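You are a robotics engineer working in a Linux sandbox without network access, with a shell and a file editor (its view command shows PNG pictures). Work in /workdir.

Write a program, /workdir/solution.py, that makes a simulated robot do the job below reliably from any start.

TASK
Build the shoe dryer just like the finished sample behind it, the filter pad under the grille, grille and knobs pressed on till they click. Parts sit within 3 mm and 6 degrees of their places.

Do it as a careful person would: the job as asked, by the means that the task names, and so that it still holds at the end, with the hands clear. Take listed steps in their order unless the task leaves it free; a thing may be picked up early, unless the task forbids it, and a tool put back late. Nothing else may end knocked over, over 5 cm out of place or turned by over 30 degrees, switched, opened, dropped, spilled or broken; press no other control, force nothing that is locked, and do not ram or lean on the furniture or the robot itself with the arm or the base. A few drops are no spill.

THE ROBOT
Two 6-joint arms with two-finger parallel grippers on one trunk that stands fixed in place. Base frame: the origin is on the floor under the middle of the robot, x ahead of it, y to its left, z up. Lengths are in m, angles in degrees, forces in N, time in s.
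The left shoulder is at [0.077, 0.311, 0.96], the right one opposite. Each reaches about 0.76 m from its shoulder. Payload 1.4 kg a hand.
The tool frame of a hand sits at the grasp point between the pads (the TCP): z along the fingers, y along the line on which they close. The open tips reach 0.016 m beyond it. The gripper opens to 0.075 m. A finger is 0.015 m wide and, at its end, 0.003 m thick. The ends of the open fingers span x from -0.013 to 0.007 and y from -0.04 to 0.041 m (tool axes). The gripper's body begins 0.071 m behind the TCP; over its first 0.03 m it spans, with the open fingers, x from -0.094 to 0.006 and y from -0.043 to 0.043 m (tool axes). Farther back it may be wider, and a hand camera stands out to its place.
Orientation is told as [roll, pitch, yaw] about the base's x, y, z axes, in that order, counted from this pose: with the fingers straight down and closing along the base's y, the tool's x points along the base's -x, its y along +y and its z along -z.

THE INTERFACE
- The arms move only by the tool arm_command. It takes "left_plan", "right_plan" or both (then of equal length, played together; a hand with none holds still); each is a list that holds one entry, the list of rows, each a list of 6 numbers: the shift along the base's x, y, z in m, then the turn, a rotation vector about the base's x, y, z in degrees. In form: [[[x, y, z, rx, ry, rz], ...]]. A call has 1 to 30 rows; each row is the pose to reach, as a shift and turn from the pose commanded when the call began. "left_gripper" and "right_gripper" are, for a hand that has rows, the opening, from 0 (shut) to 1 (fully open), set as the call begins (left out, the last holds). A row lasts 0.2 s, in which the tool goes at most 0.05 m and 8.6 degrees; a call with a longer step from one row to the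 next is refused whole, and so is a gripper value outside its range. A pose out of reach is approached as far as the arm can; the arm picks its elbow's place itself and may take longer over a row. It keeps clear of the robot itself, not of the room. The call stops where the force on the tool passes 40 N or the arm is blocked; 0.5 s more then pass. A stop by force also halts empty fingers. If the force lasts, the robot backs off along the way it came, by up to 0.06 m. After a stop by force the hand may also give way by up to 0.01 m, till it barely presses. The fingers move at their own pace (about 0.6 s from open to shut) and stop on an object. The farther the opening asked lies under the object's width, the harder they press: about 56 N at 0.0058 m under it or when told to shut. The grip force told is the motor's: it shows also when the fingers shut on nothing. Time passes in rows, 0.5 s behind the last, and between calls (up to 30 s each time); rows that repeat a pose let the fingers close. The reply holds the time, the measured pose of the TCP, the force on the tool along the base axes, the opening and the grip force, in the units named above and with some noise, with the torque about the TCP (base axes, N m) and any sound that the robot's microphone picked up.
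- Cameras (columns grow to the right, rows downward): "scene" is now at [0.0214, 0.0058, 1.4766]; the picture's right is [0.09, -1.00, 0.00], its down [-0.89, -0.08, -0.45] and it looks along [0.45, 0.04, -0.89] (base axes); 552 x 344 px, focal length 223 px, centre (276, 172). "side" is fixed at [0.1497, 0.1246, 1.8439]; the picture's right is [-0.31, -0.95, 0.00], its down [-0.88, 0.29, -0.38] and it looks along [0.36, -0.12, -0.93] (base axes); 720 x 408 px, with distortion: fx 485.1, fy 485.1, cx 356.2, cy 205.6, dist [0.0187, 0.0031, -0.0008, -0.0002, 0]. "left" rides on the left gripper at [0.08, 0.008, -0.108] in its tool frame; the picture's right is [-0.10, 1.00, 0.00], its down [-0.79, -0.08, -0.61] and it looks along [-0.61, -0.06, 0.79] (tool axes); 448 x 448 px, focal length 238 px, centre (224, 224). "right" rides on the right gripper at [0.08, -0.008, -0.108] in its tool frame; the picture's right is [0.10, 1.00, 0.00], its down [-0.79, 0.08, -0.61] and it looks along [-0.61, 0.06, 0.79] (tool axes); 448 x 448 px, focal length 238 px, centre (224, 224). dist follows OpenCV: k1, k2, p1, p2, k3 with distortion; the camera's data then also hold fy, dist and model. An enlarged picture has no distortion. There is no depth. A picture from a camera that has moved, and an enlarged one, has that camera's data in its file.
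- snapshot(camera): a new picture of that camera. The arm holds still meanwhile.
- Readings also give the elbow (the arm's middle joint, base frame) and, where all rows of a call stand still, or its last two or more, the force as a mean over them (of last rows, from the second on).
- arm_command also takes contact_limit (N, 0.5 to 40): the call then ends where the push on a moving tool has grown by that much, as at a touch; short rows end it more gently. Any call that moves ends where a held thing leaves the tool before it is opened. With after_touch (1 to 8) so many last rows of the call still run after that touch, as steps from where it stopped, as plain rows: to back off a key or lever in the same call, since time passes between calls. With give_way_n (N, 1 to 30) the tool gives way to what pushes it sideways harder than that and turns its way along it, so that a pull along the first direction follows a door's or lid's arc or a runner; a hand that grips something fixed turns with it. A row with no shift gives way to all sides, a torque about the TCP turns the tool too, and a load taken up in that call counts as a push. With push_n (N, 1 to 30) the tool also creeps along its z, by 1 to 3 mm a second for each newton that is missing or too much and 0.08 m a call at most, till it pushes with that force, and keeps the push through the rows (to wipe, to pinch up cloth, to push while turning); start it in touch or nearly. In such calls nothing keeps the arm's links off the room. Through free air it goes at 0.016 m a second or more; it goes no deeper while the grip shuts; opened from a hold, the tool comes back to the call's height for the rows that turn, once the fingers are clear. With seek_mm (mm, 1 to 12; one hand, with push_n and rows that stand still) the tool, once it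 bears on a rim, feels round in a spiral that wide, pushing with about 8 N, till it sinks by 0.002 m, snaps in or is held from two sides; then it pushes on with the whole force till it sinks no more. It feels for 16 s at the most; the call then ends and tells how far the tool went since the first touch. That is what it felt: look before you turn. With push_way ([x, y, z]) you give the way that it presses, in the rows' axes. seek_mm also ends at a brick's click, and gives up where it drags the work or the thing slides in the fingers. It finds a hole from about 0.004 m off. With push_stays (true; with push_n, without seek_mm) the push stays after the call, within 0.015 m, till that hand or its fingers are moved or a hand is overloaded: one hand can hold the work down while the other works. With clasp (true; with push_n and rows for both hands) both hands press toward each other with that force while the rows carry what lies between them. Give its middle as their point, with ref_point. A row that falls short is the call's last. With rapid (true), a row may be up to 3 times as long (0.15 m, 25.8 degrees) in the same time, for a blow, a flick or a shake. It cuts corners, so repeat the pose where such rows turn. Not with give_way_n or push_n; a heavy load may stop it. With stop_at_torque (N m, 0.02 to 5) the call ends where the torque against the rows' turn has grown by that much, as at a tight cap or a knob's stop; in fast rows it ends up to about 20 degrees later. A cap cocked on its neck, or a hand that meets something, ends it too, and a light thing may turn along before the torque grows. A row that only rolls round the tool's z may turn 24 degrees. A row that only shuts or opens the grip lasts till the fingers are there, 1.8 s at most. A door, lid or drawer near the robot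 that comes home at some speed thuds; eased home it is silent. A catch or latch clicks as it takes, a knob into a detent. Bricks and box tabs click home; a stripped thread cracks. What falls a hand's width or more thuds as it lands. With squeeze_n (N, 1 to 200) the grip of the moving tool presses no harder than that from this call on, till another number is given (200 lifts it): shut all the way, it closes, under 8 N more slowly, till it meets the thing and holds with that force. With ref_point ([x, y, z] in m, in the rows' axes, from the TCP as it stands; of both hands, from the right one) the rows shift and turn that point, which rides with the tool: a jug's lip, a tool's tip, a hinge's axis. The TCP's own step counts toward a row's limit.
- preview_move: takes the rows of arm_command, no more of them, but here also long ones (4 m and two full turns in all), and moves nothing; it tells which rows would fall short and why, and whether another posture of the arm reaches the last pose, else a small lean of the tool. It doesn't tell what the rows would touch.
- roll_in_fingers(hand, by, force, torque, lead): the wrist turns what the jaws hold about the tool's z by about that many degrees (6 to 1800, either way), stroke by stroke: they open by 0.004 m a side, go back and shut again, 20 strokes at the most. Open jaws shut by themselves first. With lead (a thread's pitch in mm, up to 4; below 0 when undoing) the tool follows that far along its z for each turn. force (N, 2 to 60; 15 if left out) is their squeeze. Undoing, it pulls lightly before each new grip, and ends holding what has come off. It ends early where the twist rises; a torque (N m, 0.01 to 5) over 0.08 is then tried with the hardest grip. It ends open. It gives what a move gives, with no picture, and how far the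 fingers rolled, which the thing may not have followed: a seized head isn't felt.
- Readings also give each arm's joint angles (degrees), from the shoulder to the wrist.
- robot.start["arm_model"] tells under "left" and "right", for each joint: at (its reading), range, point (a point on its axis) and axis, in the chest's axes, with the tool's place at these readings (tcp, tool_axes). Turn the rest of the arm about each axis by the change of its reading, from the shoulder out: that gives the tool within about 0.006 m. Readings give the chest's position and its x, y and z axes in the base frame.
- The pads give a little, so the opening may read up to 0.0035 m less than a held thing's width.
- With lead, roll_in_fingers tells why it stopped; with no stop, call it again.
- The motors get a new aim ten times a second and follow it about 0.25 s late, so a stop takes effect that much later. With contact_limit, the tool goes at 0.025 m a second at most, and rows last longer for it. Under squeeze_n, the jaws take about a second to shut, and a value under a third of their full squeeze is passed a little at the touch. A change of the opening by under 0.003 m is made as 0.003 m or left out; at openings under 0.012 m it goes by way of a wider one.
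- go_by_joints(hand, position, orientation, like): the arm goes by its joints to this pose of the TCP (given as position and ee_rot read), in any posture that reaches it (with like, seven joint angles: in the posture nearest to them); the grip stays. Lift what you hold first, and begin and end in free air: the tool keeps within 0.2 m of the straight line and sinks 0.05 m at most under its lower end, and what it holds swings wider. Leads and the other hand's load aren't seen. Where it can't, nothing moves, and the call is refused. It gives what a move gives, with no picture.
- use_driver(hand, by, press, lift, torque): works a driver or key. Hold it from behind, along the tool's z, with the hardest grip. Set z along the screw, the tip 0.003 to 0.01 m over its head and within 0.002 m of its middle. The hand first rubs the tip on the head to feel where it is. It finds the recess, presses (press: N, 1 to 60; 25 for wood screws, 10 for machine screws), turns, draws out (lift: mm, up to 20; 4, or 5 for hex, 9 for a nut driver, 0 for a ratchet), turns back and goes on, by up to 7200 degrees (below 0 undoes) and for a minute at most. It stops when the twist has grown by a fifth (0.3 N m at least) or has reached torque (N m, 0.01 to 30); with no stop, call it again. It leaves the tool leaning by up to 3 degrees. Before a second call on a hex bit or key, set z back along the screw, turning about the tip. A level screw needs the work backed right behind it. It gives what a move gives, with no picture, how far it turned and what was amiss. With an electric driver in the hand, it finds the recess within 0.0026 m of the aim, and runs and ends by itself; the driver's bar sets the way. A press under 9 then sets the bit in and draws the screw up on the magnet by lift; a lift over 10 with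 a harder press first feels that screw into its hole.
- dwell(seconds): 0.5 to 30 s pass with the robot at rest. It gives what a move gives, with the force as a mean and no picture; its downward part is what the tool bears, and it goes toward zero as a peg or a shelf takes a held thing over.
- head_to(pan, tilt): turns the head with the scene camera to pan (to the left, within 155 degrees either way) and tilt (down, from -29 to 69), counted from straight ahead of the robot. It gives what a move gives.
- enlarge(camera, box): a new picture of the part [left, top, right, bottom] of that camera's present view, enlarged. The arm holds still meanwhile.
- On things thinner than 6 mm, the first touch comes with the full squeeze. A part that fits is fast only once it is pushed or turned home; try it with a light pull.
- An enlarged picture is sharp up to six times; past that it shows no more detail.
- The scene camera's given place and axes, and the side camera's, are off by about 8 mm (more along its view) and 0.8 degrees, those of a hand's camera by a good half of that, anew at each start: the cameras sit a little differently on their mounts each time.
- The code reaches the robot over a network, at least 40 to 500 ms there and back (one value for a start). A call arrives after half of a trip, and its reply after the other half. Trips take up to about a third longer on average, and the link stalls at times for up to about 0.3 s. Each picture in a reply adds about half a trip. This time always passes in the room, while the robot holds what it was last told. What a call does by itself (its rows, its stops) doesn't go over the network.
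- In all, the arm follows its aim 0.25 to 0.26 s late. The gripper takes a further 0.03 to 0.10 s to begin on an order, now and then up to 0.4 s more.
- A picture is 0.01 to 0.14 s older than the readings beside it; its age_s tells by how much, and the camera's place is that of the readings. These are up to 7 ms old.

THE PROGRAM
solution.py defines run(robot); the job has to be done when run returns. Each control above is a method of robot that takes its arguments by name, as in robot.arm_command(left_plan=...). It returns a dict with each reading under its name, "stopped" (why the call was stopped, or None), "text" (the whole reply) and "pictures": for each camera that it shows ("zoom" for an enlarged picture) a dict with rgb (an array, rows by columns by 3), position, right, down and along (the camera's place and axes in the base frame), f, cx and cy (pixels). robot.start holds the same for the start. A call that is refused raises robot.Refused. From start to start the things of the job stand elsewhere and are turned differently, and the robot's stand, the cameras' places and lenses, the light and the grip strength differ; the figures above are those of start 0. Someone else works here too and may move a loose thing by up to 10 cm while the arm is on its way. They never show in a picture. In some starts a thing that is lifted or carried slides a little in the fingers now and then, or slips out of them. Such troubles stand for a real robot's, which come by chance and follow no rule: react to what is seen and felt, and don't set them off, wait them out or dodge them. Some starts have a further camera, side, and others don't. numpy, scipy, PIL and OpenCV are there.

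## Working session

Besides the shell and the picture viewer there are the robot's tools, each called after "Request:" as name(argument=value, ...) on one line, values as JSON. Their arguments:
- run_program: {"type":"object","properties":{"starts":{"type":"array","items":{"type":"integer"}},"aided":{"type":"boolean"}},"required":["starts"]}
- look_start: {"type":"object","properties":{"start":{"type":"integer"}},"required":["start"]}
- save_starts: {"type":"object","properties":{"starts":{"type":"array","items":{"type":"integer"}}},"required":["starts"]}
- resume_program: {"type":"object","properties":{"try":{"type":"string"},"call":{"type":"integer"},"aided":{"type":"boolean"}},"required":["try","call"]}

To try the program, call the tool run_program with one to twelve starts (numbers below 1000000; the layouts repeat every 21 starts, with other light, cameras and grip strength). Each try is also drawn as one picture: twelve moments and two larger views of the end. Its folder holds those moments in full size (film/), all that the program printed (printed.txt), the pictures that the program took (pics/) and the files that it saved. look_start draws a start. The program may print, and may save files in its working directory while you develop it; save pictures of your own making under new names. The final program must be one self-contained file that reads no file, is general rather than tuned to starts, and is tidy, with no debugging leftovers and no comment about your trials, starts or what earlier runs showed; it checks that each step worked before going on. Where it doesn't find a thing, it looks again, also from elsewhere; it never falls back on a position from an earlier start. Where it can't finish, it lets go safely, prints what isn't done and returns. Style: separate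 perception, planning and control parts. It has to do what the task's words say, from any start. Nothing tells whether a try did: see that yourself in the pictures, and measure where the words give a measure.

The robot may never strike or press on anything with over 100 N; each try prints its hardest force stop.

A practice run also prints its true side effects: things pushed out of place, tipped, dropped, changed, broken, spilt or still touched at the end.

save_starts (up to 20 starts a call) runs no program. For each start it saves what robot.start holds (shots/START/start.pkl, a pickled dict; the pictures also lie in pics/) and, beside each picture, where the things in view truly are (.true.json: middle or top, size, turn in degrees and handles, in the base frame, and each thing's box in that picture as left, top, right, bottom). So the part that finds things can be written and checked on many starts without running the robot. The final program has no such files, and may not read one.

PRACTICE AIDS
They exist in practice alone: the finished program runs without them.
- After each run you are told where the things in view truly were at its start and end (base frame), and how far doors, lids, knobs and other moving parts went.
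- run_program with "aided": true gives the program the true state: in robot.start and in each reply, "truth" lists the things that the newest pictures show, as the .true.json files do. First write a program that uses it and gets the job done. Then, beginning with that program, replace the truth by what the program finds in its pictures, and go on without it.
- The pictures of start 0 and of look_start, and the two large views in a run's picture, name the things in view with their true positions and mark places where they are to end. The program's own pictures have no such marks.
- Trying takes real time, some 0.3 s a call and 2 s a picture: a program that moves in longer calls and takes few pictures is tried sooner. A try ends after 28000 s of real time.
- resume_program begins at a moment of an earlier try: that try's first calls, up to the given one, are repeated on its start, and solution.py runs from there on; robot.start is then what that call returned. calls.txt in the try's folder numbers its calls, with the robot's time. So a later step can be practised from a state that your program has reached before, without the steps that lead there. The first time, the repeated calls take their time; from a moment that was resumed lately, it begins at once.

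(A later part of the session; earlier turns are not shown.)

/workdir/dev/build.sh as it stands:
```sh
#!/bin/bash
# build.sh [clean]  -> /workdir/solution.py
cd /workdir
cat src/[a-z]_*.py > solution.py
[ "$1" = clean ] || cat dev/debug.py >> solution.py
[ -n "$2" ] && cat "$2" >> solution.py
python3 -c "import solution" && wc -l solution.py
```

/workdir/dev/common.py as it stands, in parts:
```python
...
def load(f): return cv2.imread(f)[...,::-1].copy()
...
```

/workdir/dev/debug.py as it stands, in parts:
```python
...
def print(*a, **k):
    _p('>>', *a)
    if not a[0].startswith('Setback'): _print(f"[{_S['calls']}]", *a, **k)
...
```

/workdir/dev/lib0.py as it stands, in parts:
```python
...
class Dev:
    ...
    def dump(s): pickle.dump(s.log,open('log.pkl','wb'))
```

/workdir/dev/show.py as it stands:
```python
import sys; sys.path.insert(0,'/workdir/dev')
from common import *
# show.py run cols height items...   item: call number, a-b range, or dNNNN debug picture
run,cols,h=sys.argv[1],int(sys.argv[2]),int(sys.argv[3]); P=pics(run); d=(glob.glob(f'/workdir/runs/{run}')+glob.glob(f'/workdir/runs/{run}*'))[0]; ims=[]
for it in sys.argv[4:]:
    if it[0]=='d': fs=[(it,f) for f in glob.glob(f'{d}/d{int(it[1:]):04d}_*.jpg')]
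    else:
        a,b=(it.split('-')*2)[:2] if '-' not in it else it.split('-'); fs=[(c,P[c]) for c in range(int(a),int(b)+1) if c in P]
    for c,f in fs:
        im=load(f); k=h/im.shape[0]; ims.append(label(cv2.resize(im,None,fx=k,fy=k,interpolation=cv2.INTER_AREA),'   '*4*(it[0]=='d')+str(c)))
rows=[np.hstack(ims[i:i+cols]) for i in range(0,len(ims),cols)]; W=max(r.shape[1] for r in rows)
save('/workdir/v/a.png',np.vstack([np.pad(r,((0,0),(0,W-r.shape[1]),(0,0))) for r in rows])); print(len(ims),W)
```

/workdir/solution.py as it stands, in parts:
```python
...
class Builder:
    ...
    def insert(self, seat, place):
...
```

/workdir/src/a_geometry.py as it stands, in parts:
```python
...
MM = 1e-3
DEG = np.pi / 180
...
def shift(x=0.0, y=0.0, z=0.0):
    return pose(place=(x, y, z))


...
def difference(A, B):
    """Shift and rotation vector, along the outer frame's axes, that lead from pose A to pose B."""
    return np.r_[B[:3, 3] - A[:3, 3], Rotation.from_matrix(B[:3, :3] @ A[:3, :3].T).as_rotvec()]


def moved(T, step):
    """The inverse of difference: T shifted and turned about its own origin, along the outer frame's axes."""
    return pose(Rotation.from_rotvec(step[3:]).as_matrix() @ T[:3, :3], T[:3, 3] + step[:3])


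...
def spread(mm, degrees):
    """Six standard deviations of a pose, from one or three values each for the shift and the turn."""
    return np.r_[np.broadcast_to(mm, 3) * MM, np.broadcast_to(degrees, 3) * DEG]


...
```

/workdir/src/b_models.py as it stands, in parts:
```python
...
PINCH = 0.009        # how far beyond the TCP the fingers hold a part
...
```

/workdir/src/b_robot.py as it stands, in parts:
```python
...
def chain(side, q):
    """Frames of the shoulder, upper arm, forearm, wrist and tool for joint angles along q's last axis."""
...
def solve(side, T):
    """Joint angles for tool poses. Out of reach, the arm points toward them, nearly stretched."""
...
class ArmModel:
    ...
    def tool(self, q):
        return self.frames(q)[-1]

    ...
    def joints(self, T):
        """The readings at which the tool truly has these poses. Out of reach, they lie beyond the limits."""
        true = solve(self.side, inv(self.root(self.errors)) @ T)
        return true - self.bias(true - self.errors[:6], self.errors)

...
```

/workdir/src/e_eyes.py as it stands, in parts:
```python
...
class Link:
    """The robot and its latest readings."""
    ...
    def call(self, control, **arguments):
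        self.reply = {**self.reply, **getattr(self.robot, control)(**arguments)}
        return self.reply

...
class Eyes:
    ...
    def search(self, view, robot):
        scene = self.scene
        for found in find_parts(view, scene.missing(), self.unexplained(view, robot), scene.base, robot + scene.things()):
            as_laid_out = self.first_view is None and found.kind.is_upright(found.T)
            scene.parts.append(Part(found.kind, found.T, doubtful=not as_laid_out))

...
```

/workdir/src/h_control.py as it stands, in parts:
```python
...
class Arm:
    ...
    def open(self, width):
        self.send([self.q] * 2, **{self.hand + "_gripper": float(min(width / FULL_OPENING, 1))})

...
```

View /workdir/v/a.png

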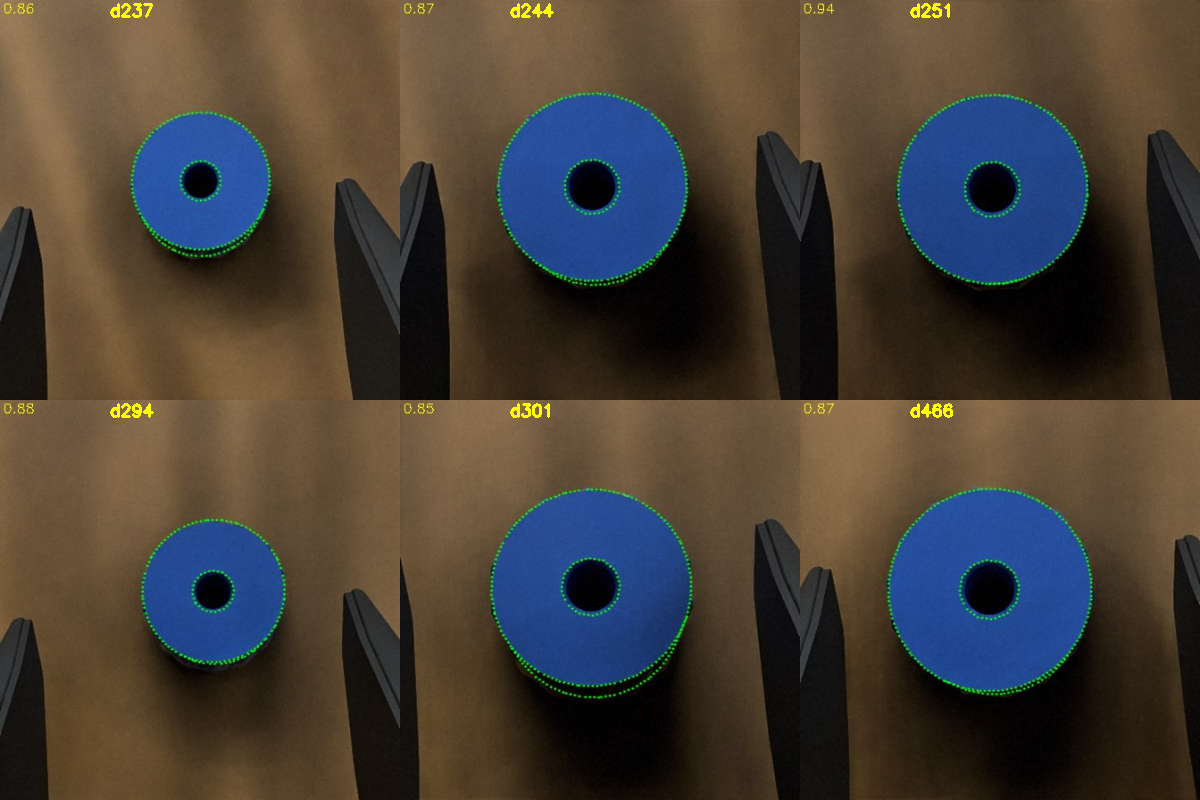

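```bash
cd /workdir; cat > dev/x2.py <<'E'


def run(robot):
    import pickle
    link = Link(robot); hand = 'left'; T0 = link.tool(hand); cmd = T0; rec = []
    def go(T, n=4):
        nonlocal cmd
        rows = [(difference(cmd, moved(cmd, difference(cmd, T) * min(k / n, 1))) / spread(1000, 1)).tolist() for k in range(1, n + 4)]
        r = link.call('arm_command', left_plan=[rows]); cmd = T
        rec.append((cmd, link.tool(hand), r['left_ft_force'], r['left_ft_torque'], r['stopped']))
        print(np.round(difference(T0, cmd) / spread(1, 1), 1), np.round(difference(T0, link.tool(hand)) / spread(1, 1), 1), r['left_ft_force'], r['left_ft_torque'], 'snap' in r['text'])
    for z in (0, 10, 20, 26, 32, 38, 44, 32, 20, 0, -40):
        go(shift(z=-z * MM) @ T0)
    q0 = solve(1, cmd)
    for s in (1, -1, 1, -1, 0):
        go(chain(1, q0 + s * np.array([3, -2, -2, -4, 5, 8]) * DEG)[-1], 6)
    pickle.dump(rec, open('rec.pkl', 'wb'))
E
dev/build.sh clean dev/x2.py; sed -n 1,144p src/a_geometry.py | grep -E '^def |"""' | head -60
```

```text
2412 solution.py
"""Builds the shoe dryer like the finished sample that stands behind it.
"""
def rot(axis, angle):
    """Pose that turns about axis 0, 1 or 2. An array of angles gives an array of poses."""
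def pose(turn=np.eye(3), place=(0, 0, 0)):
def shift(x=0.0, y=0.0, z=0.0):
def inv(T):
def apply(T, points):
    """Points carried by a pose, or by each of an array of poses."""
def twist(x):
    """Pose from a shift and a rotation vector."""
def untwist(T):
def adjoint(T):
    """Matrix that carries a small twist from the frame T to the outer frame."""
def difference(A, B):
    """Shift and rotation vector, along the outer frame's axes, that lead from pose A to pose B."""
def moved(T, step):
    """The inverse of difference: T shifted and turned about its own origin, along the outer frame's axes."""
def norm(v):
def unit(v):
def turn_between(a, b):
    """Rotation vector of the shortest turn that takes direction a to direction b."""
def is_near(T, goal, length, degrees, round_part=False):
def most_like(T, poses):
def spread(mm, degrees):
    """Six standard deviations of a pose, from one or three values each for the shift and the turn."""
def directions(count):
    """Unit vectors that are spread evenly over the sphere."""
def rect(w, d, z, x=0.0, y=0.0):
def cuboid(w, d, z0, z1, x=0.0, y=0.0):
def circle(r, z, x=0.0, y=0.0, sides=12):
def cylinder(r, z0, z1, x=0.0, y=0.0, sides=32):
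def prism(profile, width, axis):
    """A plane profile drawn out to both sides along axis 0 or 1."""
def rounded(corners, radius):
    """Points whose hull is that of the corners, grown by the radius."""
```

Request:
resume_program(try="021_start14", call=198, aided=true)

```text
start 14: the program ran to its end; ended at 363 s after 16 calls; force stops 0; side effects: sd heat is still touched; picture: runs/022_start14/film.png
truly, at the start (base frame, m): long duct middle [0.534, 0.258, 0.807], turned 27.0 degrees; long duct middle [0.492, -0.115, 0.807], turned -114.0 degrees; short duct middle [0.756, 0.151, 0.787], turned -85.0 degrees; short duct middle [0.47, -0.047, 0.787], turned 48.0 degrees; shoe nozzle middle [0.783, -0.239, 0.763], turned -56.0 degrees; shoe nozzle middle [0.563, 0.149, 0.763], turned -175.0 degrees; mitten nozzle middle [0.578, 0.38, 0.769], turned 163.0 degrees; mitten nozzle middle [0.693, -0.255, 0.769], turned -91.0 degrees; filter pad middle [0.47, -0.193, 0.749], turned 143.0 degrees; cedar block middle [0.544, -0.346, 0.762], turned 106.0 degrees; filter grille middle [0.461, 0.044, 0.746], turned -21.0 degrees; heat knob middle [0.519, 0.329, 0.749], turned 29.0 degrees; timer knob middle [0.533, -0.419, 0.749], turned -145.0 degrees; dryer base middle [0.62, -0.02, 0.771], turned -90.0 degrees
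truly, at the end (base frame, m): long duct middle [0.534, 0.258, 0.807], turned 27.0 degrees; long duct middle [0.492, -0.115, 0.807], turned -114.0 degrees; short duct middle [0.756, 0.151, 0.787], turned -85.0 degrees; short duct middle [0.47, -0.047, 0.787], turned 48.0 degrees; shoe nozzle middle [0.783, -0.239, 0.763], turned -56.0 degrees; shoe nozzle middle [0.563, 0.149, 0.763], turned -175.0 degrees; mitten nozzle middle [0.578, 0.38, 0.769], turned 163.0 degrees; mitten nozzle middle [0.693, -0.255, 0.769], turned -91.0 degrees; filter pad middle [0.589, 0.05, 0.779], turned 90.0 degrees; cedar block middle [0.544, -0.346, 0.762], turned 106.0 degrees; filter grille middle [0.588, 0.05, 0.796], turned 90.0 degrees; heat knob middle [0.582, -0.067, 0.84], turned -1.0 degrees; timer knob middle [0.533, -0.419, 0.749], turned -145.0 degrees; dryer base middle [0.62, -0.02, 0.771], turned -90.0 degrees
[0. 0. 0. 0. 0. 0.] [ 0.   0.  -0.1  0.   0.   0. ] [-0.6, 0.5, -1.0] [0.01, 0.03, 0.03] False
[  0.   0. -10.   0.   0.   0.] [-0.2 -0.5 -8.4 -0.1 -0.1  0. ] [-0.2, -0.6, 1.1] [0.05, 0.04, 0.02] False
[  0.   0. -20.   0.   0.   0.] [  0.4  -0.8 -13.2  -0.4  -0.3  -0.2] [-1.9, 0.9, 2.2] [0.04, 0.02, 0.0] False
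[  0.   0. -26.   0.   0.   0.] [  0.4  -0.8 -13.4  -0.4  -0.3  -0.2] [-3.6, 2.2, 5.6] [0.1, 0.05, 0.03] False
[  0.   0. -32.   0.   0.   0.] [  0.7  -0.7 -13.7  -0.6  -0.3  -0.2] [-6.5, 4.9, 7.2] [0.08, 0.05, -0.02] False
[  0.   0. -38.   0.   0.   0.] [  0.2  -1.2 -13.8  -0.6  -0.2  -0.3] [-6.6, 4.9, 9.0] [0.11, 0.08, -0.05] False
[  0.   0. -44.   0.   0.   0.] [  0.4  -1.4 -14.2  -0.9  -0.1  -0.6] [-10.7, 7.9, 10.3] [0.06, 0.07, -0.02] False
[  0.   0. -32.   0.   0.   0.] [  0.3  -1.8 -13.7  -1.   -0.   -0.7] [-6.7, 4.8, 7.4] [0.06, 0.05, -0.02] False
[  0.   0. -20.   0.   0.   0.] [  0.4  -1.5 -13.2  -1.   -0.   -0.6] [-1.5, 1.1, 3.6] [0.03, 0.07, -0.04] False
[0. 0. 0. 0. 0. 0.] [ -0.4  -1.3 -10.2  -0.5   0.1  -0.4] [0.8, -0.7, 0.1] [-0.06, 0.01, -0.02] False
[ 0.  0. 40.  0.  0.  0.] [-2.4  1.8 27.7  0.2  0.9 -0.1] [-0.1, 0.6, -0.9] [-0.03, -0.02, -0.02] False
[ 50.2  33.8  87.9   3.5 -12.5   2. ] [ 46.5  34.3  76.1   3.8 -11.3   1.4] [0.5, 0.0, -0.2] [0.0, 0.03, -0.04] False
[-56.2 -26.3  -1.1  -2.2  13.   -0.8] [-55.2 -23.8  -3.5  -2.   12.7  -0.8] [-1.8, 1.5, 0.1] [-0.01, -0.03, -0.02] False
[ 50.2  33.8  87.9   3.5 -12.5   2. ] [ 46.   34.6  72.5   4.1 -10.5   1.4] [0.2, 0.6, -0.4] [-0.03, 0.02, 0.0] False
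[-56.2 -26.3  -1.1  -2.2  13.   -0.8] [-54.8 -24.7  -0.2  -2.3  12.7  -0.8] [-1.9, 0.3, 0.5] [-0.02, -0.03, 0.01] False
[ 0.  0. 40. -0.  0.  0.] [-4.7  0.  27.   0.3  1.6 -0.4] [0.4, -0.8, -1.0] [-0.04, 0.0, 0.03] False
```

```bash
cd /workdir; cat > dev/t30.py <<'E'
import sys,pickle; sys.path.insert(0,'/workdir')
from solution import *
np.set_printoptions(precision=2,suppress=True,linewidth=200)
rec=pickle.load(open('/workdir/runs/022_start14/rec.pkl','rb'))
def jac(q):
    T=chain(1,q)[-1]; return np.array([difference(T,chain(1,q+e*1e-5)[-1])/1e-5 for e in np.eye(6)]).T
X=[];Y=[]
for c,T,F,M,_ in rec:
    q=solve(1,T); d=solve(1,c)-q; tau=jac(q).T@np.r_[F,M]; X.append(d);Y.append(tau); print(d/DEG,tau)
X=np.array(X);Y=np.array(Y); print(q/DEG)
for j in range(6): print(j,np.polyfit(X[2:9,j],Y[2:9,j],1),np.polyfit(X[:,j],Y[:,j],1))
E
python3 dev/t30.py
```

```text
[ 0.   -0.01 -0.01  0.01  0.    0.  ] [ 0.08  0.77  0.63  0.33  0.04 -0.03]
[ 0.04  0.27 -0.27  0.21  0.    0.07] [-0.37 -0.65 -0.41 -0.13 -0.09 -0.03]
[-0.03  0.78 -0.23 -0.09  0.28  0.  ] [-0.2  -0.99 -0.23  0.11 -0.09 -0.02]
[-0.03  1.41 -0.08 -0.86  0.28  0.  ] [-0.08 -2.71 -0.89  0.07 -0.09 -0.04]
[-0.1   2.03  0.02 -1.51  0.47  0.03] [ 0.27 -3.09 -0.43  0.56 -0.1  -0.02]
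[-0.06  2.73  0.05 -2.25  0.54  0.06] [ 0.2  -4.15 -1.05  0.35 -0.16 -0.01]
[-0.19  3.29  0.24 -2.99  1.07  0.04] [ 0.36 -4.17 -0.17  1.09 -0.22 -0.09]
[-0.18  1.88  0.27 -1.63  1.16  0.05] [ 0.14 -3.2  -0.49  0.54 -0.17 -0.05]
[-0.19  0.65 -0.05 -0.06  1.1   0.11] [ 0.01 -1.87 -0.8  -0.11 -0.1  -0.01]
[-0.07 -1.03 -0.57  1.78  0.72  0.06] [-0.11 -0.25 -0.35 -0.24 -0.06 -0.02]
[-0.13 -0.73 -0.96  0.79  0.38  0.09] [0.26 0.57 0.42 0.18 0.06 0.02]
[-0.02 -0.43 -1.06  0.28  0.61 -0.13] [ 0.12  0.12  0.02 -0.02  0.    0.02]
[-0.2   0.08 -0.72  0.68 -0.07 -0.42] [ 0.01  0.26  0.59  0.45 -0.04  0.02]
[-0.05 -1.08 -0.11 -0.79  0.67  0.06] [ 0.41  0.27  0.2   0.09  0.08 -0.01]
[-0.18  0.3  -0.5   0.47 -0.   -0.24] [-0.57 -0.08  0.26  0.27 -0.19 -0.05]
[ 0.03 -1.02 -0.24 -0.2   0.7   0.16] [-0.25  0.5   0.17 -0.03 -0.05 -0.05]
[-31.99  59.83 -33.07  16.92 -10.31   9.42]
0 [-83.14  -0.06] [-39.97  -0.04]
1 [-64.19  -0.84] [-69.18  -0.48]
2 [18.03 -0.59] [-35.41  -0.32]
3 [-18.76  -0.07] [-11.2    0.14]
4 [-4.75 -0.08] [-3.52 -0.04]
5 [10.03 -0.04] [-3.12 -0.02]
```

```bash
cd /workdir; grep -h -B1 -E "lower .*(True|False)" runs/02[01]*/log.txt | grep -A1 snap | grep lower | sed -E 's/.*lower//' | awk '{print $(NF-5), $(NF-4), $(NF-1), $NF}' | tr '\n' ';'; cat > dev/x2.py <<'E'


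def run(robot):
    import pickle
    link = Link(robot); hand = 'left'; T0 = link.tool(hand); cmd = T0; rec = []
    def go(T, n=4):
        nonlocal cmd
        rows = [(difference(cmd, moved(cmd, difference(cmd, T) * min(k / n, 1))) / spread(1000, 1)).tolist() for k in range(1, n + 4)]
        r = link.call('arm_command', left_plan=[rows]); cmd = T
        rec.append((cmd, link.tool(hand), r['left_ft_force'], r['left_ft_torque'], r['stopped']))
        print(np.round(difference(T0, cmd) / spread(1, 1)), np.round(difference(T0, link.tool(hand)) / spread(1, 1), 1), r['left_ft_force'], r['left_ft_torque'], 'snap' in r['text'], r['stopped'])
    for z in (10, 20):
        go(shift(z=-z * MM) @ T0)
    q0, q = solve(1, cmd), link.joints(hand)
    height = lambda q: (chain(1, q)[-1] @ shift(z=PINCH))[..., 2, 3]
    per = -(height(q + np.eye(6) * 1e-5) - height(q)) / 1e-5 / np.array([80, 80, 80, 15, 10, 10])
    for F in (3, 6, 10, 14, 18, 22, 26, 30, 34, 24, 12, 0):
        go(chain(1, q0 + F * per)[-1], 6)
    go(T0)
    pickle.dump(rec, open('rec.pkl', 'wb'))
E
dev/build.sh clean dev/x2.py
```

```text
42:7.6/12N 54:8.8/15N [-0.6 -0.5];64:18.1/16N 76:20.2/20N [0.3 -0.1];63:17.1/16N 75:19.2/20N [-0.4 -0.];44:6.5/13N 56:7.4/16N [0.1 -0.8];39:11.9/8N 51:18.1/9N [3.8 -2.7];63:17.1/14N 75:19.0/18N [-0.1 0.1];29:6.0/15N 41:7.4/24N [-0.3 0.6];40:6.1/14N 52:7.2/17N [0.1 -0.];71:17.1/19N 83:18.2/22N [0.3 -0.4];64:9.0/18N 76:10.3/23N [-0.9 -0.2];59:17.3/18N 71:18.5/20N [0. 0.6];95:20.3/23N 107:22.3/25N [0.4 -0.1];37:6.2/12N 49:7.4/15N [-0.3 -0.7];74:19.6/18N 86:21.2/20N [-0.7 -0.1];77:9.3/22N 89:11.1/24N [-0.7 -1.9];97:19.4/24N 109:20.9/28N [0.3 -1.6];59:16.2/16N 71:17.9/20N [0.3 -0.3];36:4.5/11N 48:5.7/15N [0.5 -0.2];68:15.8/20N 80:18.0/11N [18.2 -10.7];62:18.9/16N 74:20.8/19N [-0.5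 0.2];28:6.1/15N 40:8.1/23N [-0. 0.2];49:17.4/18N 61:19.1/24N [-1.1 1.];38:17.1/13N 50:18.3/19N [0. -0.6];84:8.5/22N 96:9.7/26N [1. -0.8];60:17.0/16N 72:18.6/22N [0.1 0.4];68:15.9/18N 80:17.5/22N [0.6 0.6];2415 solution.py
```

Request:
resume_program(try="021_start14", call=198, aided=true)

```text
start 14: the program ran to its end; ended at 365 s after 15 calls; force stops 0; side effects: sd heat is still touched; picture: runs/023_start14/film.png
truly, at the start (base frame, m): long duct middle [0.534, 0.258, 0.807], turned 27.0 degrees; long duct middle [0.492, -0.115, 0.807], turned -114.0 degrees; short duct middle [0.756, 0.151, 0.787], turned -85.0 degrees; short duct middle [0.47, -0.047, 0.787], turned 48.0 degrees; shoe nozzle middle [0.783, -0.239, 0.763], turned -56.0 degrees; shoe nozzle middle [0.563, 0.149, 0.763], turned -175.0 degrees; mitten nozzle middle [0.578, 0.38, 0.769], turned 163.0 degrees; mitten nozzle middle [0.693, -0.255, 0.769], turned -91.0 degrees; filter pad middle [0.47, -0.193, 0.749], turned 143.0 degrees; cedar block middle [0.544, -0.346, 0.762], turned 106.0 degrees; filter grille middle [0.461, 0.044, 0.746], turned -21.0 degrees; heat knob middle [0.519, 0.329, 0.749], turned 29.0 degrees; timer knob middle [0.533, -0.419, 0.749], turned -145.0 degrees; dryer base middle [0.62, -0.02, 0.771], turned -90.0 degrees
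truly, at the end (base frame, m): long duct middle [0.534, 0.258, 0.807], turned 27.0 degrees; long duct middle [0.492, -0.115, 0.807], turned -114.0 degrees; short duct middle [0.756, 0.151, 0.787], turned -85.0 degrees; short duct middle [0.47, -0.047, 0.787], turned 48.0 degrees; shoe nozzle middle [0.783, -0.239, 0.763], turned -56.0 degrees; shoe nozzle middle [0.563, 0.149, 0.763], turned -175.0 degrees; mitten nozzle middle [0.578, 0.38, 0.769], turned 163.0 degrees; mitten nozzle middle [0.693, -0.255, 0.769], turned -91.0 degrees; filter pad middle [0.604, 0.022, 0.779], turned 101.0 degrees; cedar block middle [0.544, -0.346, 0.762], turned 106.0 degrees; filter grille middle [0.604, 0.023, 0.796], turned 101.0 degrees; heat knob middle [0.626, -0.093, 0.8], turned 1.0 degrees; timer knob middle [0.533, -0.419, 0.749], turned -145.0 degrees; dryer base middle [0.649, -0.04, 0.771], turned -79.0 degrees
[  0.   0. -10.   0.   0.   0.] [ 0.3 -0.2 -9.5 -0.1 -0.  -0.1] [0.0, 0.2, 1.1] [0.04, 0.01, 0.03] False None
[  0.   0. -20.   0.   0.   0.] [  0.3  -0.8 -12.9  -0.3  -0.2  -0.2] [-2.4, 0.0, 3.5] [0.06, 0.05, 0.0] False None
[-12.   8. -44.   2.   3.   0.] [ -0.2  -0.4 -13.8  -0.5   0.1  -0.5] [-2.2, 1.4, 5.5] [0.03, 0.03, -0.04] False None
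[-25.  17. -68.   5.   7.   0.] [ -0.8   0.3 -15.2  -0.5   0.1  -0.5] [-3.9, 1.6, 9.9] [0.06, 0.03, 0.01] False None
[-44.  30. -97.   8.  11.   1.] [ -1.9   0.5 -17.1  -0.5   0.4  -0.4] [-4.9, 3.7, 14.3] [0.11, -0.04, -0.02] True None
[ -64.   44. -125.   11.   15.    1.] [  0.   -1.4 -14.3  -0.7   0.1  -1.1] [0.5, -0.8, 2.3] [0.23, -0.12, 0.07] False stopped in row 9 (left hand): the arm was blocked; the commanded pose is now the measured one
[ -85.   58. -150.   14.   20.    1.] [ -1.2  -0.4 -15.5  -1.   -1.1  -0.8] [4.9, -5.2, 2.0] [0.17, 0.11, 0.0] False None
[-108.   74. -172.   17.   24.    1.] [ -2.6   1.4 -17.4  -1.2  -2.   -0.6] [9.8, -6.6, 0.3] [0.04, 0.2, -0.03] False None
[-131.   90. -193.   20.   28.    1.] [ -5.6   0.7 -15.1  -2.1  -2.6  -0.5] [4.6, -1.6, -2.6] [0.07, 0.35, -0.05] False stopped in row 9 (left hand): the arm was blocked; the commanded pose is now the measured one
[-155.  106. -211.   23.   33.    1.] [-10.9   3.4 -16.3  -2.6  -3.2  -0.5] [8.1, -6.5, -2.8] [-0.13, 0.23, -0.04] False None
[-180.  122. -226.   26.   37.    1.] [-23.4   9.7 -16.8  -1.5  -2.4  -1. ] [7.7, -7.0, -1.4] [-0.23, -0.09, 0.05] False None
[-119.   82. -183.   18.   26.    1.] [-20.5   6.8 -14.1   0.2   1.3  -1.4] [-13.5, 8.3, 6.8] [0.1, -0.38, 0.01] False None
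[ -54.   37. -111.    9.   13.    1.] [ 33.9 -22.  -13.7  -3.8  -3.6   0.5] [-9.4, 6.7, -2.2] [0.1, 0.13, 0.06] False None
[  0.   0. -20.  -0.   0.   0.] [ 53.7 -31.3 -26.5  -4.5  -4.1   1.1] [1.5, -0.9, -3.6] [-0.13, -0.08, 0.0] False stopped in row 5 (left hand): the arm was blocked; the commanded pose is now the measured one
[0. 0. 0. 0. 0. 0.] [ 46.8 -30.9 -25.9  -3.4  -2.7   0.4] [6.5, -3.8, -3.3] [0.19, 0.29, -0.07] False None
```

```bash
cd /workdir; cat > dev/wide.py <<'E'
import sys,re,glob
for d in sys.argv[1:]:
  for f in sorted(glob.glob(f'/workdir/runs/{d}*/log.txt')):
    for l in open(f):
        m=re.search(r'== (\w+ \w+)',l)
        if m: kind=m[1]
        m=re.search(r'(hold|seat) (0\.\d\d)/(0\.\d\d)',l)
        if m and float(m[3])>float(m[2])+0.05: print(f.split('/')[-2][1:].replace('start',''),kind,l.strip()[:140])
E
python3 dev/wide.py 021 020
```

```text
21_1013 filter grille [156] seat 0.48/0.88 [4.1 0.9 17.4 11.4 0.7 -0.2] dhold [-1.9 0.2 -2. 10.7] e[0.5 -0.3 0.2] t10
21_1014 filter pad [55] hold 0.65/0.78 [-0.5 -0.6 -1.3 0.2 4.3 -0.1] w 0.0598
21_1014 filter pad [108] seat 0.64/0.80 [-6.6 0.1 8.6 0.1 27.1 0.] dhold [5.8 -0.1 5.9 27.2] e[-2.2 0. -6.4] t3
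21_1014 filter pad [146] seat 0.70/0.79 [-3. 0.7 11.7 -0.1 6.8 -0.] dhold [2.9 -0.3 1.8 7.2] e[-0.7 0.7 -2.3] t3
21_1014 filter pad [172] seat 0.67/0.83 [-1.2 0.1 11.6 -0.1 7.5 0.1] dhold [2.2 0.1 2.7 7.6] e[0.2 0.2 -2.4] t3
21_1014 shoe nozzle [1343] hold 0.63/0.72 [0.9 0.1 1.8 -0. 3.3 -0.1] w 0.0332
21_11 mitten nozzle [492] hold 0.66/0.83 [4.3 -0. 5.2 0. 1.2 0.3] w 0.0211
21_14 heat knob [174] hold 0.71/0.79 [0.5 -0.1 0.1 0. 1.6 -0.1] w 0.0263
21_14 short duct [423] hold 0.30/0.80 [-15. 1.4 3.7 10.5 2.3 4.7] w 0.0311
21_14 long duct [751] seat 0.67/0.75 [1.2 0.6 36.5 0. -0.2 -0.1] dhold [-10.9 -0.1 -7. -0.2] e[0.8 0.3 13.5] t1
21_14 long duct [760] seat 0.64/0.71 [1.3 -0. 15. -0.2 -0.2 0.3] dhold [0.5 -0. -0.3 -0.6] e[0.9 -0.1 13.] t0
21_14 long duct [913] hold 0.64/0.80 [11.6 0. 4.1 -0.2 1.6 -0.] w 0.0311
21_14 long duct [1126] seat 0.63/0.69 [-11.1 -5. 23.8 -1.8 5.8 -0.2] dhold [2.3 -0.2 -1.9 4.4] e[0.4 -0.2 -0.5] t6
21_14 shoe nozzle [1228] hold 0.55/0.77 [-1. 3.3 4. 9.7 0.5 6.1] w 0.0338
21_14 shoe nozzle [1270] seat 0.61/0.80 [2.9 -0.3 17.7 0.4 -0.4 -0.1] dhold [0.6 -0.2 -0.3 -1.4] e[2.3 0.9 -0.7] t1
20_14 filter pad [85] seat 0.53/0.70 [-2.2 0.5 17.2 -0.3 14.4 -0.] dhold [-0.4 -0.2 0.9 14.4] e[0.4 0.5 0.9] t3
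20_14 heat knob [166] seat 0.60/0.80 [1.4 2.6 49.1 -0.2 -0.4 -0.2] dhold [0.1 0. -0.1 0.4] e[0.7 -0.3 1.1] t1
20_14 short duct [382] seat 0.44/0.79 [-16.5 -0.8 23.4 0.6 31.7 0.1] dhold [0.4 -0.2 -7.1 35.9] e[0.4 -0.3 0.3] t31
20_14 short duct [386] seat 0.46/0.81 [-38.5 -7.8 42.5 -1.4 36.8 -0.] dhold [0.4 -0.2 -7.1 35.8] e[0.8 -0.6 0.1] t36
20_14 long duct [820] seat 0.48/0.72 [1.2 -0.2 13.3 -0.2 -0.6 -0.2] dhold [-10.5 0.1 -7.4 -0.7] e[1.7 0. 13.3] t1
20_14 long duct [854] seat 0.23/0.41 None dhold None None
20_3 short duct [144] hold 0.57/0.84 [-1.1 0.1 -1.3 0. -0.3 -0.1] w 0.031
20_3 heat knob [177] hold 0.25/0.52 [-9.6 -1.5 5.1 0. -40.3 -0.] w 0.0264
20_3 heat knob [181] seat 0.55/0.80 [-6.1 -1.5 52.7 19.3 -34.1 0.] dhold [13.5 1.4 -2. -39.2] e[-0.4 -0.3 -1.3] t51
20_3 heat knob [201] hold 0.70/0.80 [0.4 0.5 0.7 -0. -1.5 0.] w 0.0264
```

```bash
cd /workdir; grep -n OPENINGS -B6 -A3 src/b_models.py | head -24; awk -F'[][]' '($2>=69 && $2<=150)' runs/021_start1014/log.txt | cut -c1-150;  awk -F'[][]' '($2>=43 && $2<=127)' runs/021_start14/log.txt | cut -c1-150
```

```text
68-SOCKET_DEPTH = 20
69-
70-# The base's frame lies in the middle of its top: x to the right and y to the back, seen from the front.
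71-DUCT_SOCKETS = [(x, 30.2) for x in (-93, -31, 31, 93)]
72-WELL, SLOT = (-70, -31.7), (0, -31.7)
73-PINS = [(48, -31.7), (98, -31.7)]
74:OPENINGS = [(38.6, 30.6, *p) for p in DUCT_SOCKETS] + [(67.1, 39.1, *WELL), (22.8, 34.9, *SLOT)]
75-HOUSING = cuboid(249.8, 123.7, -46, 0)
76-BASE = Shape(sharp=[HOUSING], smooth=[cylinder(2.85, 0, 12, *p, sides=12) for p in PINS],
77:             dark=[(rect(w, d, 0.5, x, y), UP) for w, d, x, y in OPENINGS], pits=np.array(OPENINGS) - [4, 4, 0, 0])
78-SAMPLE = Shape(sharp=[HOUSING], dark=[(rect(72, 44, 6, *WELL), UP)]
79-               + [(rect(3.2, 27, -61.9, 51.3 + 7 * i, -23.5)[:, [0, 2, 1]], (0, -1, 0)) for i in range(9)])
80-
[69] == filter pad right seat cost 2.3 w 60 tilt 47>45 from [369.1 -259. 752.6] to [476.8 45.5 781.5] t=179 real=209
[72] look 0.75 moved [4.7 2.6 -1.3 -0.5 0.6 0.3] e[1.7 3. -0.2] t0 tool err 
[75] look 0.73 moved [-3.6 -1.6 2.4 -0.1 0. 1.] e[-1.8 1.4 2.2] t0 tool err [-2.5 -1.9 3.3 -0.1 -0. 1.2]
[77] look 0.74 moved [-0.2 0.3 0.2 -0. 0. -0.1] e[-2. 1.7 2.5] t0 tool err [-0.4 -0.1 0.7 -0.2 -0.1 -0.]
[80] hold 0.87 [0.8 -0.2 1.6 0.3 3. -0.5] w 0.0595
[84] seat 0.88 [-0.3 -0.9 38.4 -0. -1.6 -0.1] dhold [1. -0.1 -0.7 -1.5] e[0.7 0.1 0.5] t2
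[91] seat 0.85 [-0.6 2.1 24.9 -0.1 2. 0.2] dhold [-0.5 -0. -0. 1.9] e[1. 0.1 1.] t0
[96] seat 0.81 [0.8 -1.4 23.8 0.1 0.6 -0.1] dhold [-0. -0. 0.1 0.3] e[0.2 0.6 0.9] t2
[104] seat 0.85 [0.4 0.3 23.1 -0.1 0.1 -0.2] dhold [-0. 0. 0. 0.] e[0.7 0.4 1.1] t3
[105] lower 23.1 10:8.7/3N True [-0.9 0.1]
[108] seat 0.64/0.80 [-6.6 0.1 8.6 0.1 27.1 0.] dhold [5.8 -0.1 5.9 27.2] e[-2.2 0. -6.4] t3
[112] seat 0.91 [-2.7 -2.4 29.4 -0.5 -2. 0.1] dhold [0.9 -0.1 -0.3 -2.4] e[0.3 0.6 0.4] t3
[119] seat 0.79 [-0.4 2.1 26.2 -0.2 0. 0.3] dhold [0.1 -0.1 -0.3 0.1] e[-0.1 0.1 0.2] t1
[124] seat 0.81 [1.8 0. 24.6 0.4 1.7 -0.] dhold [-0.9 0.2 0.5 1.8] e[0.4 -0. 0.7] t1
[125] lower 24.6 13:4.0/6N False [-0.4 -0.5]
[129] seat 0.85 [-0.3 -2.1 29.6 -0.6 2.3 0.1] dhold [0.1 -0.1 -0.3 0.] e[0.3 0. 0.7] t1
[136] seat 0.84 [1.3 -2.2 23.9 -0. 0.4 -0.4] dhold [-0.2 0.1 0.3 0.2] e[0.7 0.8 0.9] t2
[142] seat 0.87 [-1.4 0.1 25. -0.2 -0. 0.1] dhold [-0. -0. 0.1 -0.] e[0.9 0.1 1.1] t3
[143] lower 25.0 14:10.5/3N True [0.8 0.7]
[146] seat 0.70/0.79 [-3. 0.7 11.7 -0.1 6.8 -0.] dhold [2.9 -0.3 1.8 7.2] e[-0.7 0.7 -2.3] t3
[150] seat 0.92 [-3.5 -2.9 27.7 -0.8 -2.1 0.] dhold [0.8 -0.1 -0.3 -2.4] e[0.5 0.2 0.7] t3
[43] == filter pad right seat cost 2.1 w 60 tilt 45>45 from [475.7 -171. 728.7] to [589.8 73.8 758.7] t=115 real=140
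[46] look 0.76 moved [-1.2 3.3 -0.5 -0.2 0.4 0.6] e[-0.1 3. -0.5] t0 tool err 
[50] look 0.71 moved [-0.6 -0.2 0.5 -0.1 0.3 0.2] e[-0.7 2.8 0.1] t0 tool err [0.5 0.2 0.8 0.1 -0.1 0.]
[53] hold 0.86 [3.9 0.2 -2.9 -0.3 2.2 0.4] w 0.0596
[57] seat 0.84 [0.1 0.2 39.8 0.5 -1.6 0.2] dhold [0.2 0.1 0.3 -1.5] e[0.2 0.2 0.9] t2
[63] seat 0.82 [-0.4 1.9 24.9 -0.1 1.4 0.] dhold [-0.4 -0. 0.1 1.4] e[1.1 -0.1 1.] t1
[72] seat 0.80 [0.1 -1.5 23.5 -0.2 0.2 -0.1] dhold [-0. -0. 0. 0.1] e[0.4 0.5 0.6] t2
[79] seat 0.86 [0.8 -0.7 26. -0. 0.1 -0.1] dhold [0. -0. 0.1 0.1] e[1.1 0.3 1.] t2
[80] lower 26.0 16:6.7/4N False [0.9 -0.4]
[84] seat 0.70/0.72 [-1.8 -1.9 24.1 0.1 -0.3 -0.3] dhold [0.3 -0.2 -0.2 -0.7] e[1.4 0.1 0.2] t2
[91] seat 0.83 [1.1 1.2 25.3 -0.8 0.8 0.3] dhold [-0.3 0.2 -0. 0.7] e[0.6 0.3 0.3] t2
[98] seat 0.83 [1.2 0.7 24.3 0.1 0.2 0.] dhold [0. 0. 0. 0.1] e[0.6 0.6 0.4] t2
[99] lower 24.3 12:4.7/4N False [-0.5 -0.7]
[103] seat 0.82 [-1.2 -1.8 26.3 -0.6 0.9 -0.1] dhold [0. 0. -0. -0.] e[0.2 0.3 0.3] t2
[111] seat 0.83 [-0.2 -0.9 23.9 0. 0.1 -0.2] dhold [-0. -0. 0. 0.1] e[1.1 0.1 0.9] t2
[115] seat 0.81 [-1.3 -0.7 22.4 -0.1 0.1 -0.2] dhold [-0. -0. 0. -0.] e[1. 0.3 0.4] t2
[116] lower 22.4 9:7.4/2N True [0.9 0.4]
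[119] seat 0.63/0.53 [-0.6 0.1 14.9 0.2 -0.7 -0.3] dhold [0.4 -0.1 -0.3 -0.5] e[0.6 0.1 0.9] t3
[124] left 0.75 [0.1 0.6 0.6 -0. -0. -0.1] dhold False e[0.4 0.6 0.7] t0
```

```bash
cd /workdir; python3 dev/show.py 021_start1014 2 330 d104 d108 d146 d172
```

```text
4 1720
```

View /workdir/v/a.png

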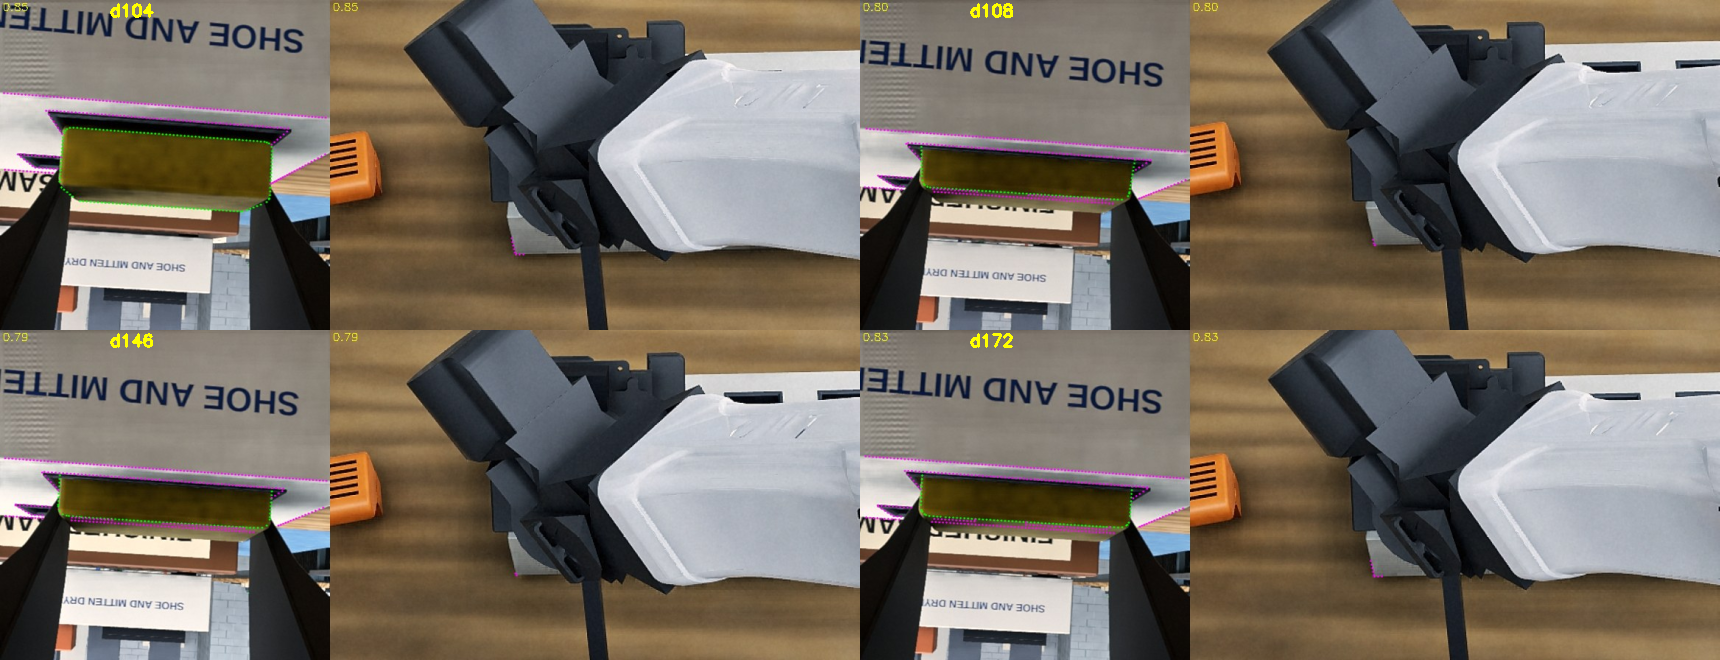

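```bash
cd /workdir; p(){ echo "--- $1"; awk -F'[][]' -v a=$2 -v b=$3 '($2>=a && $2<=b)' runs/021_start$1/log.txt | sed -E 's/ t=[0-9]+ real=[0-9]+//' | cut -c1-140; }; p 7 355 419; p 1010 950 991; p 14 1183 1211; p 1014 872 887; p 7 805 825; p 1010 759 775
```

```text
--- 7
[356] seat 0.85 [2. -3.5 53.1 0.4 -0.3 0.1] dhold [-0.1 -0.1 0.2 0.1] e[1.3 -0.6 -0.4] t0
[361] seat 0.77 [-1. 0.2 23.3 -0.4 0.7 -0.2] dhold [0.2 0. -0.5 0.7] e[0.6 -0.7 0.8] t1
[368] seat 0.83 [-0.3 0.6 23.8 -0.1 0.8 -0.2] dhold [-0.5 0.1 -0. 0.9] e[1.3 -0.4 0.3] t0
[371] lower 23.8 31:4.5/12N 43:5.5/17N 10:3.7/3N False [1.5 -1.5]
[375] seat 0.82 [-3.2 -1.4 28. -0.8 1.1 0.3] dhold [0.7 -0.1 -0.3 -0.1] e[0.5 -0.1 0.5] t1
[379] seat 0.87 [1.5 0.6 24.4 0. 0.7 0.3] dhold [-0.7 0. 0.3 0.8] e[0.1 -0.4 0.9] t1
[382] lower 24.4 32:4.8/8N 44:5.2/13N 10:2.9/0N False [10.9 1.]
[386] seat 0.79 [-0.1 -3.3 27.6 -0.2 1.1 -0.] dhold [0.3 -0. 0.6 -0.4] e[0.6 -0.2 0.1] t1
[393] seat 0.82 [-1.3 -1.5 25.8 -0.2 0.1 0.1] dhold [0.3 -0. -0.8 0.] e[0. -0.5 0.3] t1
[401] seat 0.80 [-0.1 1. 24.8 0.2 -0.9 -0.1] dhold [-0.3 0. 0.5 -0.7] e[0.8 -0.1 0.3] t2
[407] seat 0.76 [-2.6 1.3 23.8 -0.2 0.2 0.1] dhold [0.4 -0. -0.7 0.3] e[-0.2 -0.6 0.3] t1
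[414] seat 0.76 [-0.7 -1.7 23.6 -0. 0.8 0.1] dhold [-0.7 0. 0.3 0.9] e[0.9 -1.7 1.1] t1
[419] seat 0.81 [0.5 0.2 24.3 0.5 -0.4 0.1] dhold [-0.4 0.1 0.9 -0.4] e[1.7 -0. 0.8] t2
[419] >> Setback: the cedar block can't be lined up with its seat.
--- 1010
[950] == shoe nozzle right seat cost 1.3 w 34 tilt 40>40 from [387.2 180.8 741.2] to [558.1 -13.7 891.2]
[954] look 0.86 moved [-3.6 1.8 2.3 0.2 0.5 0.4] e[-2.2 2.5 2.1] t0 tool err 
[957] look 0.77 moved [0.4 0.5 0.2 -0.1 -0.1 -0.] e[-1.7 3. 2.4] t0 tool err [0.4 1.5 1.4 0.1 0.1 0.]
[960] hold 0.85 [2.5 0.2 -1.3 -0.1 -0.2 0.6] w 0.033
[964] seat 0.78 [-5.3 -2.7 42.3 -0.8 -0.6 0.9] dhold [0.1 -0.1 0. -0.3] e[1.9 -0.4 0.1] t1
[971] seat 0.78 [-1.1 -1.5 15.8 -0.3 0.1 -0.2] dhold [-0. -0. -0.1 0.] e[1.1 -0.2 0.9] t1
[975] seat 0.77 [2.7 0.9 16.5 0.2 1. 0.] dhold [-0. -0. -0. 0.1] e[0.6 -0.1 0.4] t0
[980] seat 0.81 [1. -1.4 17.4 0.3 0.5 -0.2] dhold [-0. 0. 0.1 0.1] e[0.4 -0.2 0.3] t0
[984] seat 0.80 [-2.5 -0.5 16.9 -0. -0.8 -0.1] dhold [0. 0. -0.1 -0.] e[0.3 -0.2 0.8] t0
[991] seat 0.79 [1.4 1.5 17.3 -0.3 0.9 0.] dhold [0. -0. -0. -0.1] e[1.2 -0.2 0.2] t1
[991] >> Setback: the shoe nozzle can't be lined up with its seat.
--- 14
[1183] == shoe nozzle right seat cost 3.4 w 34 tilt 60>60 from [797. -207.1 728.7] to [662.9 32.5 878.7]
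[1186] look 0.88 moved [1.6 3.5 -0.8 0. 0.2 1.3] e[1.9 3.2 -0.9] t0 tool err 
[1193] look 0.80 moved [6.9 -0.4 0.4 -0. 0.3 0.] e[8.9 2.7 -0.4] t0 tool err [8. 0.5 2.5 0.2 -0. 0.]
[1197] look 0.77 moved [4.1 0. 4. -0.3 0.2 0.4] e[13.2 2.8 3.6] t0 tool err [11. -0.6 5.6 -0.6 0.3 0.2]
[1199] look 0.80 moved [-0.7 1.3 -3.7 0.1 0.1 0.4] e[12.6 3.9 -0.1] t0 tool err [11. 0.5 -4.7 0. 0. 0.6]
[1204] look 0.78 moved [-1. -0.8 2.5 -0.3 0.2 -0.4] e[11.6 3.4 2.5] t0 tool err [12.4 -0.4 4.3 -0.3 0.1 -0.3]
[1211] look 0.81 moved [0.5 0.4 -3. 0.2 0.1 0.1] e[12.2 3.7 -0.5] t0 tool err [8.4 0.5 -10.8 0.3 1.4 -0.1]
[1211] >> Setback: the fingers don't get round the shoe nozzle.
--- 1014
[872] == shoe nozzle right table cost 2.4 w 34 tilt 0>0 from [478.8 -358.3 751.6] to [299.6 82.2 751.5]
[875] look 0.63 moved [-0.1 -0.7 0. -0. -0. 1.6] e[-0.4 -0.7 -0.1] t0 tool err 
[882] look 0.38 moved [-8.9 1.1 -0.2 0. -0. -2.8] e[-4. -10. 5.7] t90 tool err [-3.1 -4.9 4.7 -1.5 -1.4 -2.7]
[885] look 0.38 moved [-4.7 -3.9 -0.1 0. 0. -0.6] e[-4. -10.6 5.8] t90 tool err [-4.1 -4.6 0.7 -0. 0.2 -0.6]
[887] >> Setback: the shoe nozzle isn't in the fingers as planned.
--- 7
[809] == shoe nozzle right seat cost 1.5 w 34 tilt 50>50 from [488. 124.8 729.] to [652.4 -101.4 879.]
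[813] look 0.01 moved [-0.1 0.1 0.1 -0. -0. -0.1] e[60.2 54.6 -0.] t0 tool err 
[813] >> Setback: the shoe nozzle isn't where it was.
[821] search: missing 1 found [('shoe nozzle', [429.0, 71.0, 729.0], np.float64(1.0))] still []
[825] identify shoe nozzle 0.95 at [424.8 60.5 753.9] tilt 0 e[-2.6 0.3 1.9] t0 3s
--- 1010
[759] == mitten nozzle left table cost 3.5 w 22 tilt 15>15 from [559.2 117.5 741.1] to [366.8 91.3 741.2]
[763] look 0.01 moved [19.9 10.5 -0. -0. 0. -0.2] e[20.7 10.4 -0.] t0 tool err 
[763] >> Setback: the mitten nozzle isn't where it was.
[775] identify mitten nozzle 0.95 at [557.8 118.7 771.7] tilt 0 e[-0.8 1.4 1.5] t0 1s
```

```bash
cd /workdir; python3 - <<'E'
import cv2,glob,numpy as np
L=[('021_start1010',763),('021_start1014',875),('021_start1014',882),('021_start14',1186),('021_start14',1193),('021_start14',1211)]
ims=[cv2.resize(cv2.imread(glob.glob(f'runs/{r}/d{n:04d}_*.jpg')[0]),(400,400)) for r,n in L]
cv2.imwrite('v/a.png',np.vstack([np.hstack(ims[:3]),np.hstack(ims[3:])]))
E
```

```text
(no output)
```

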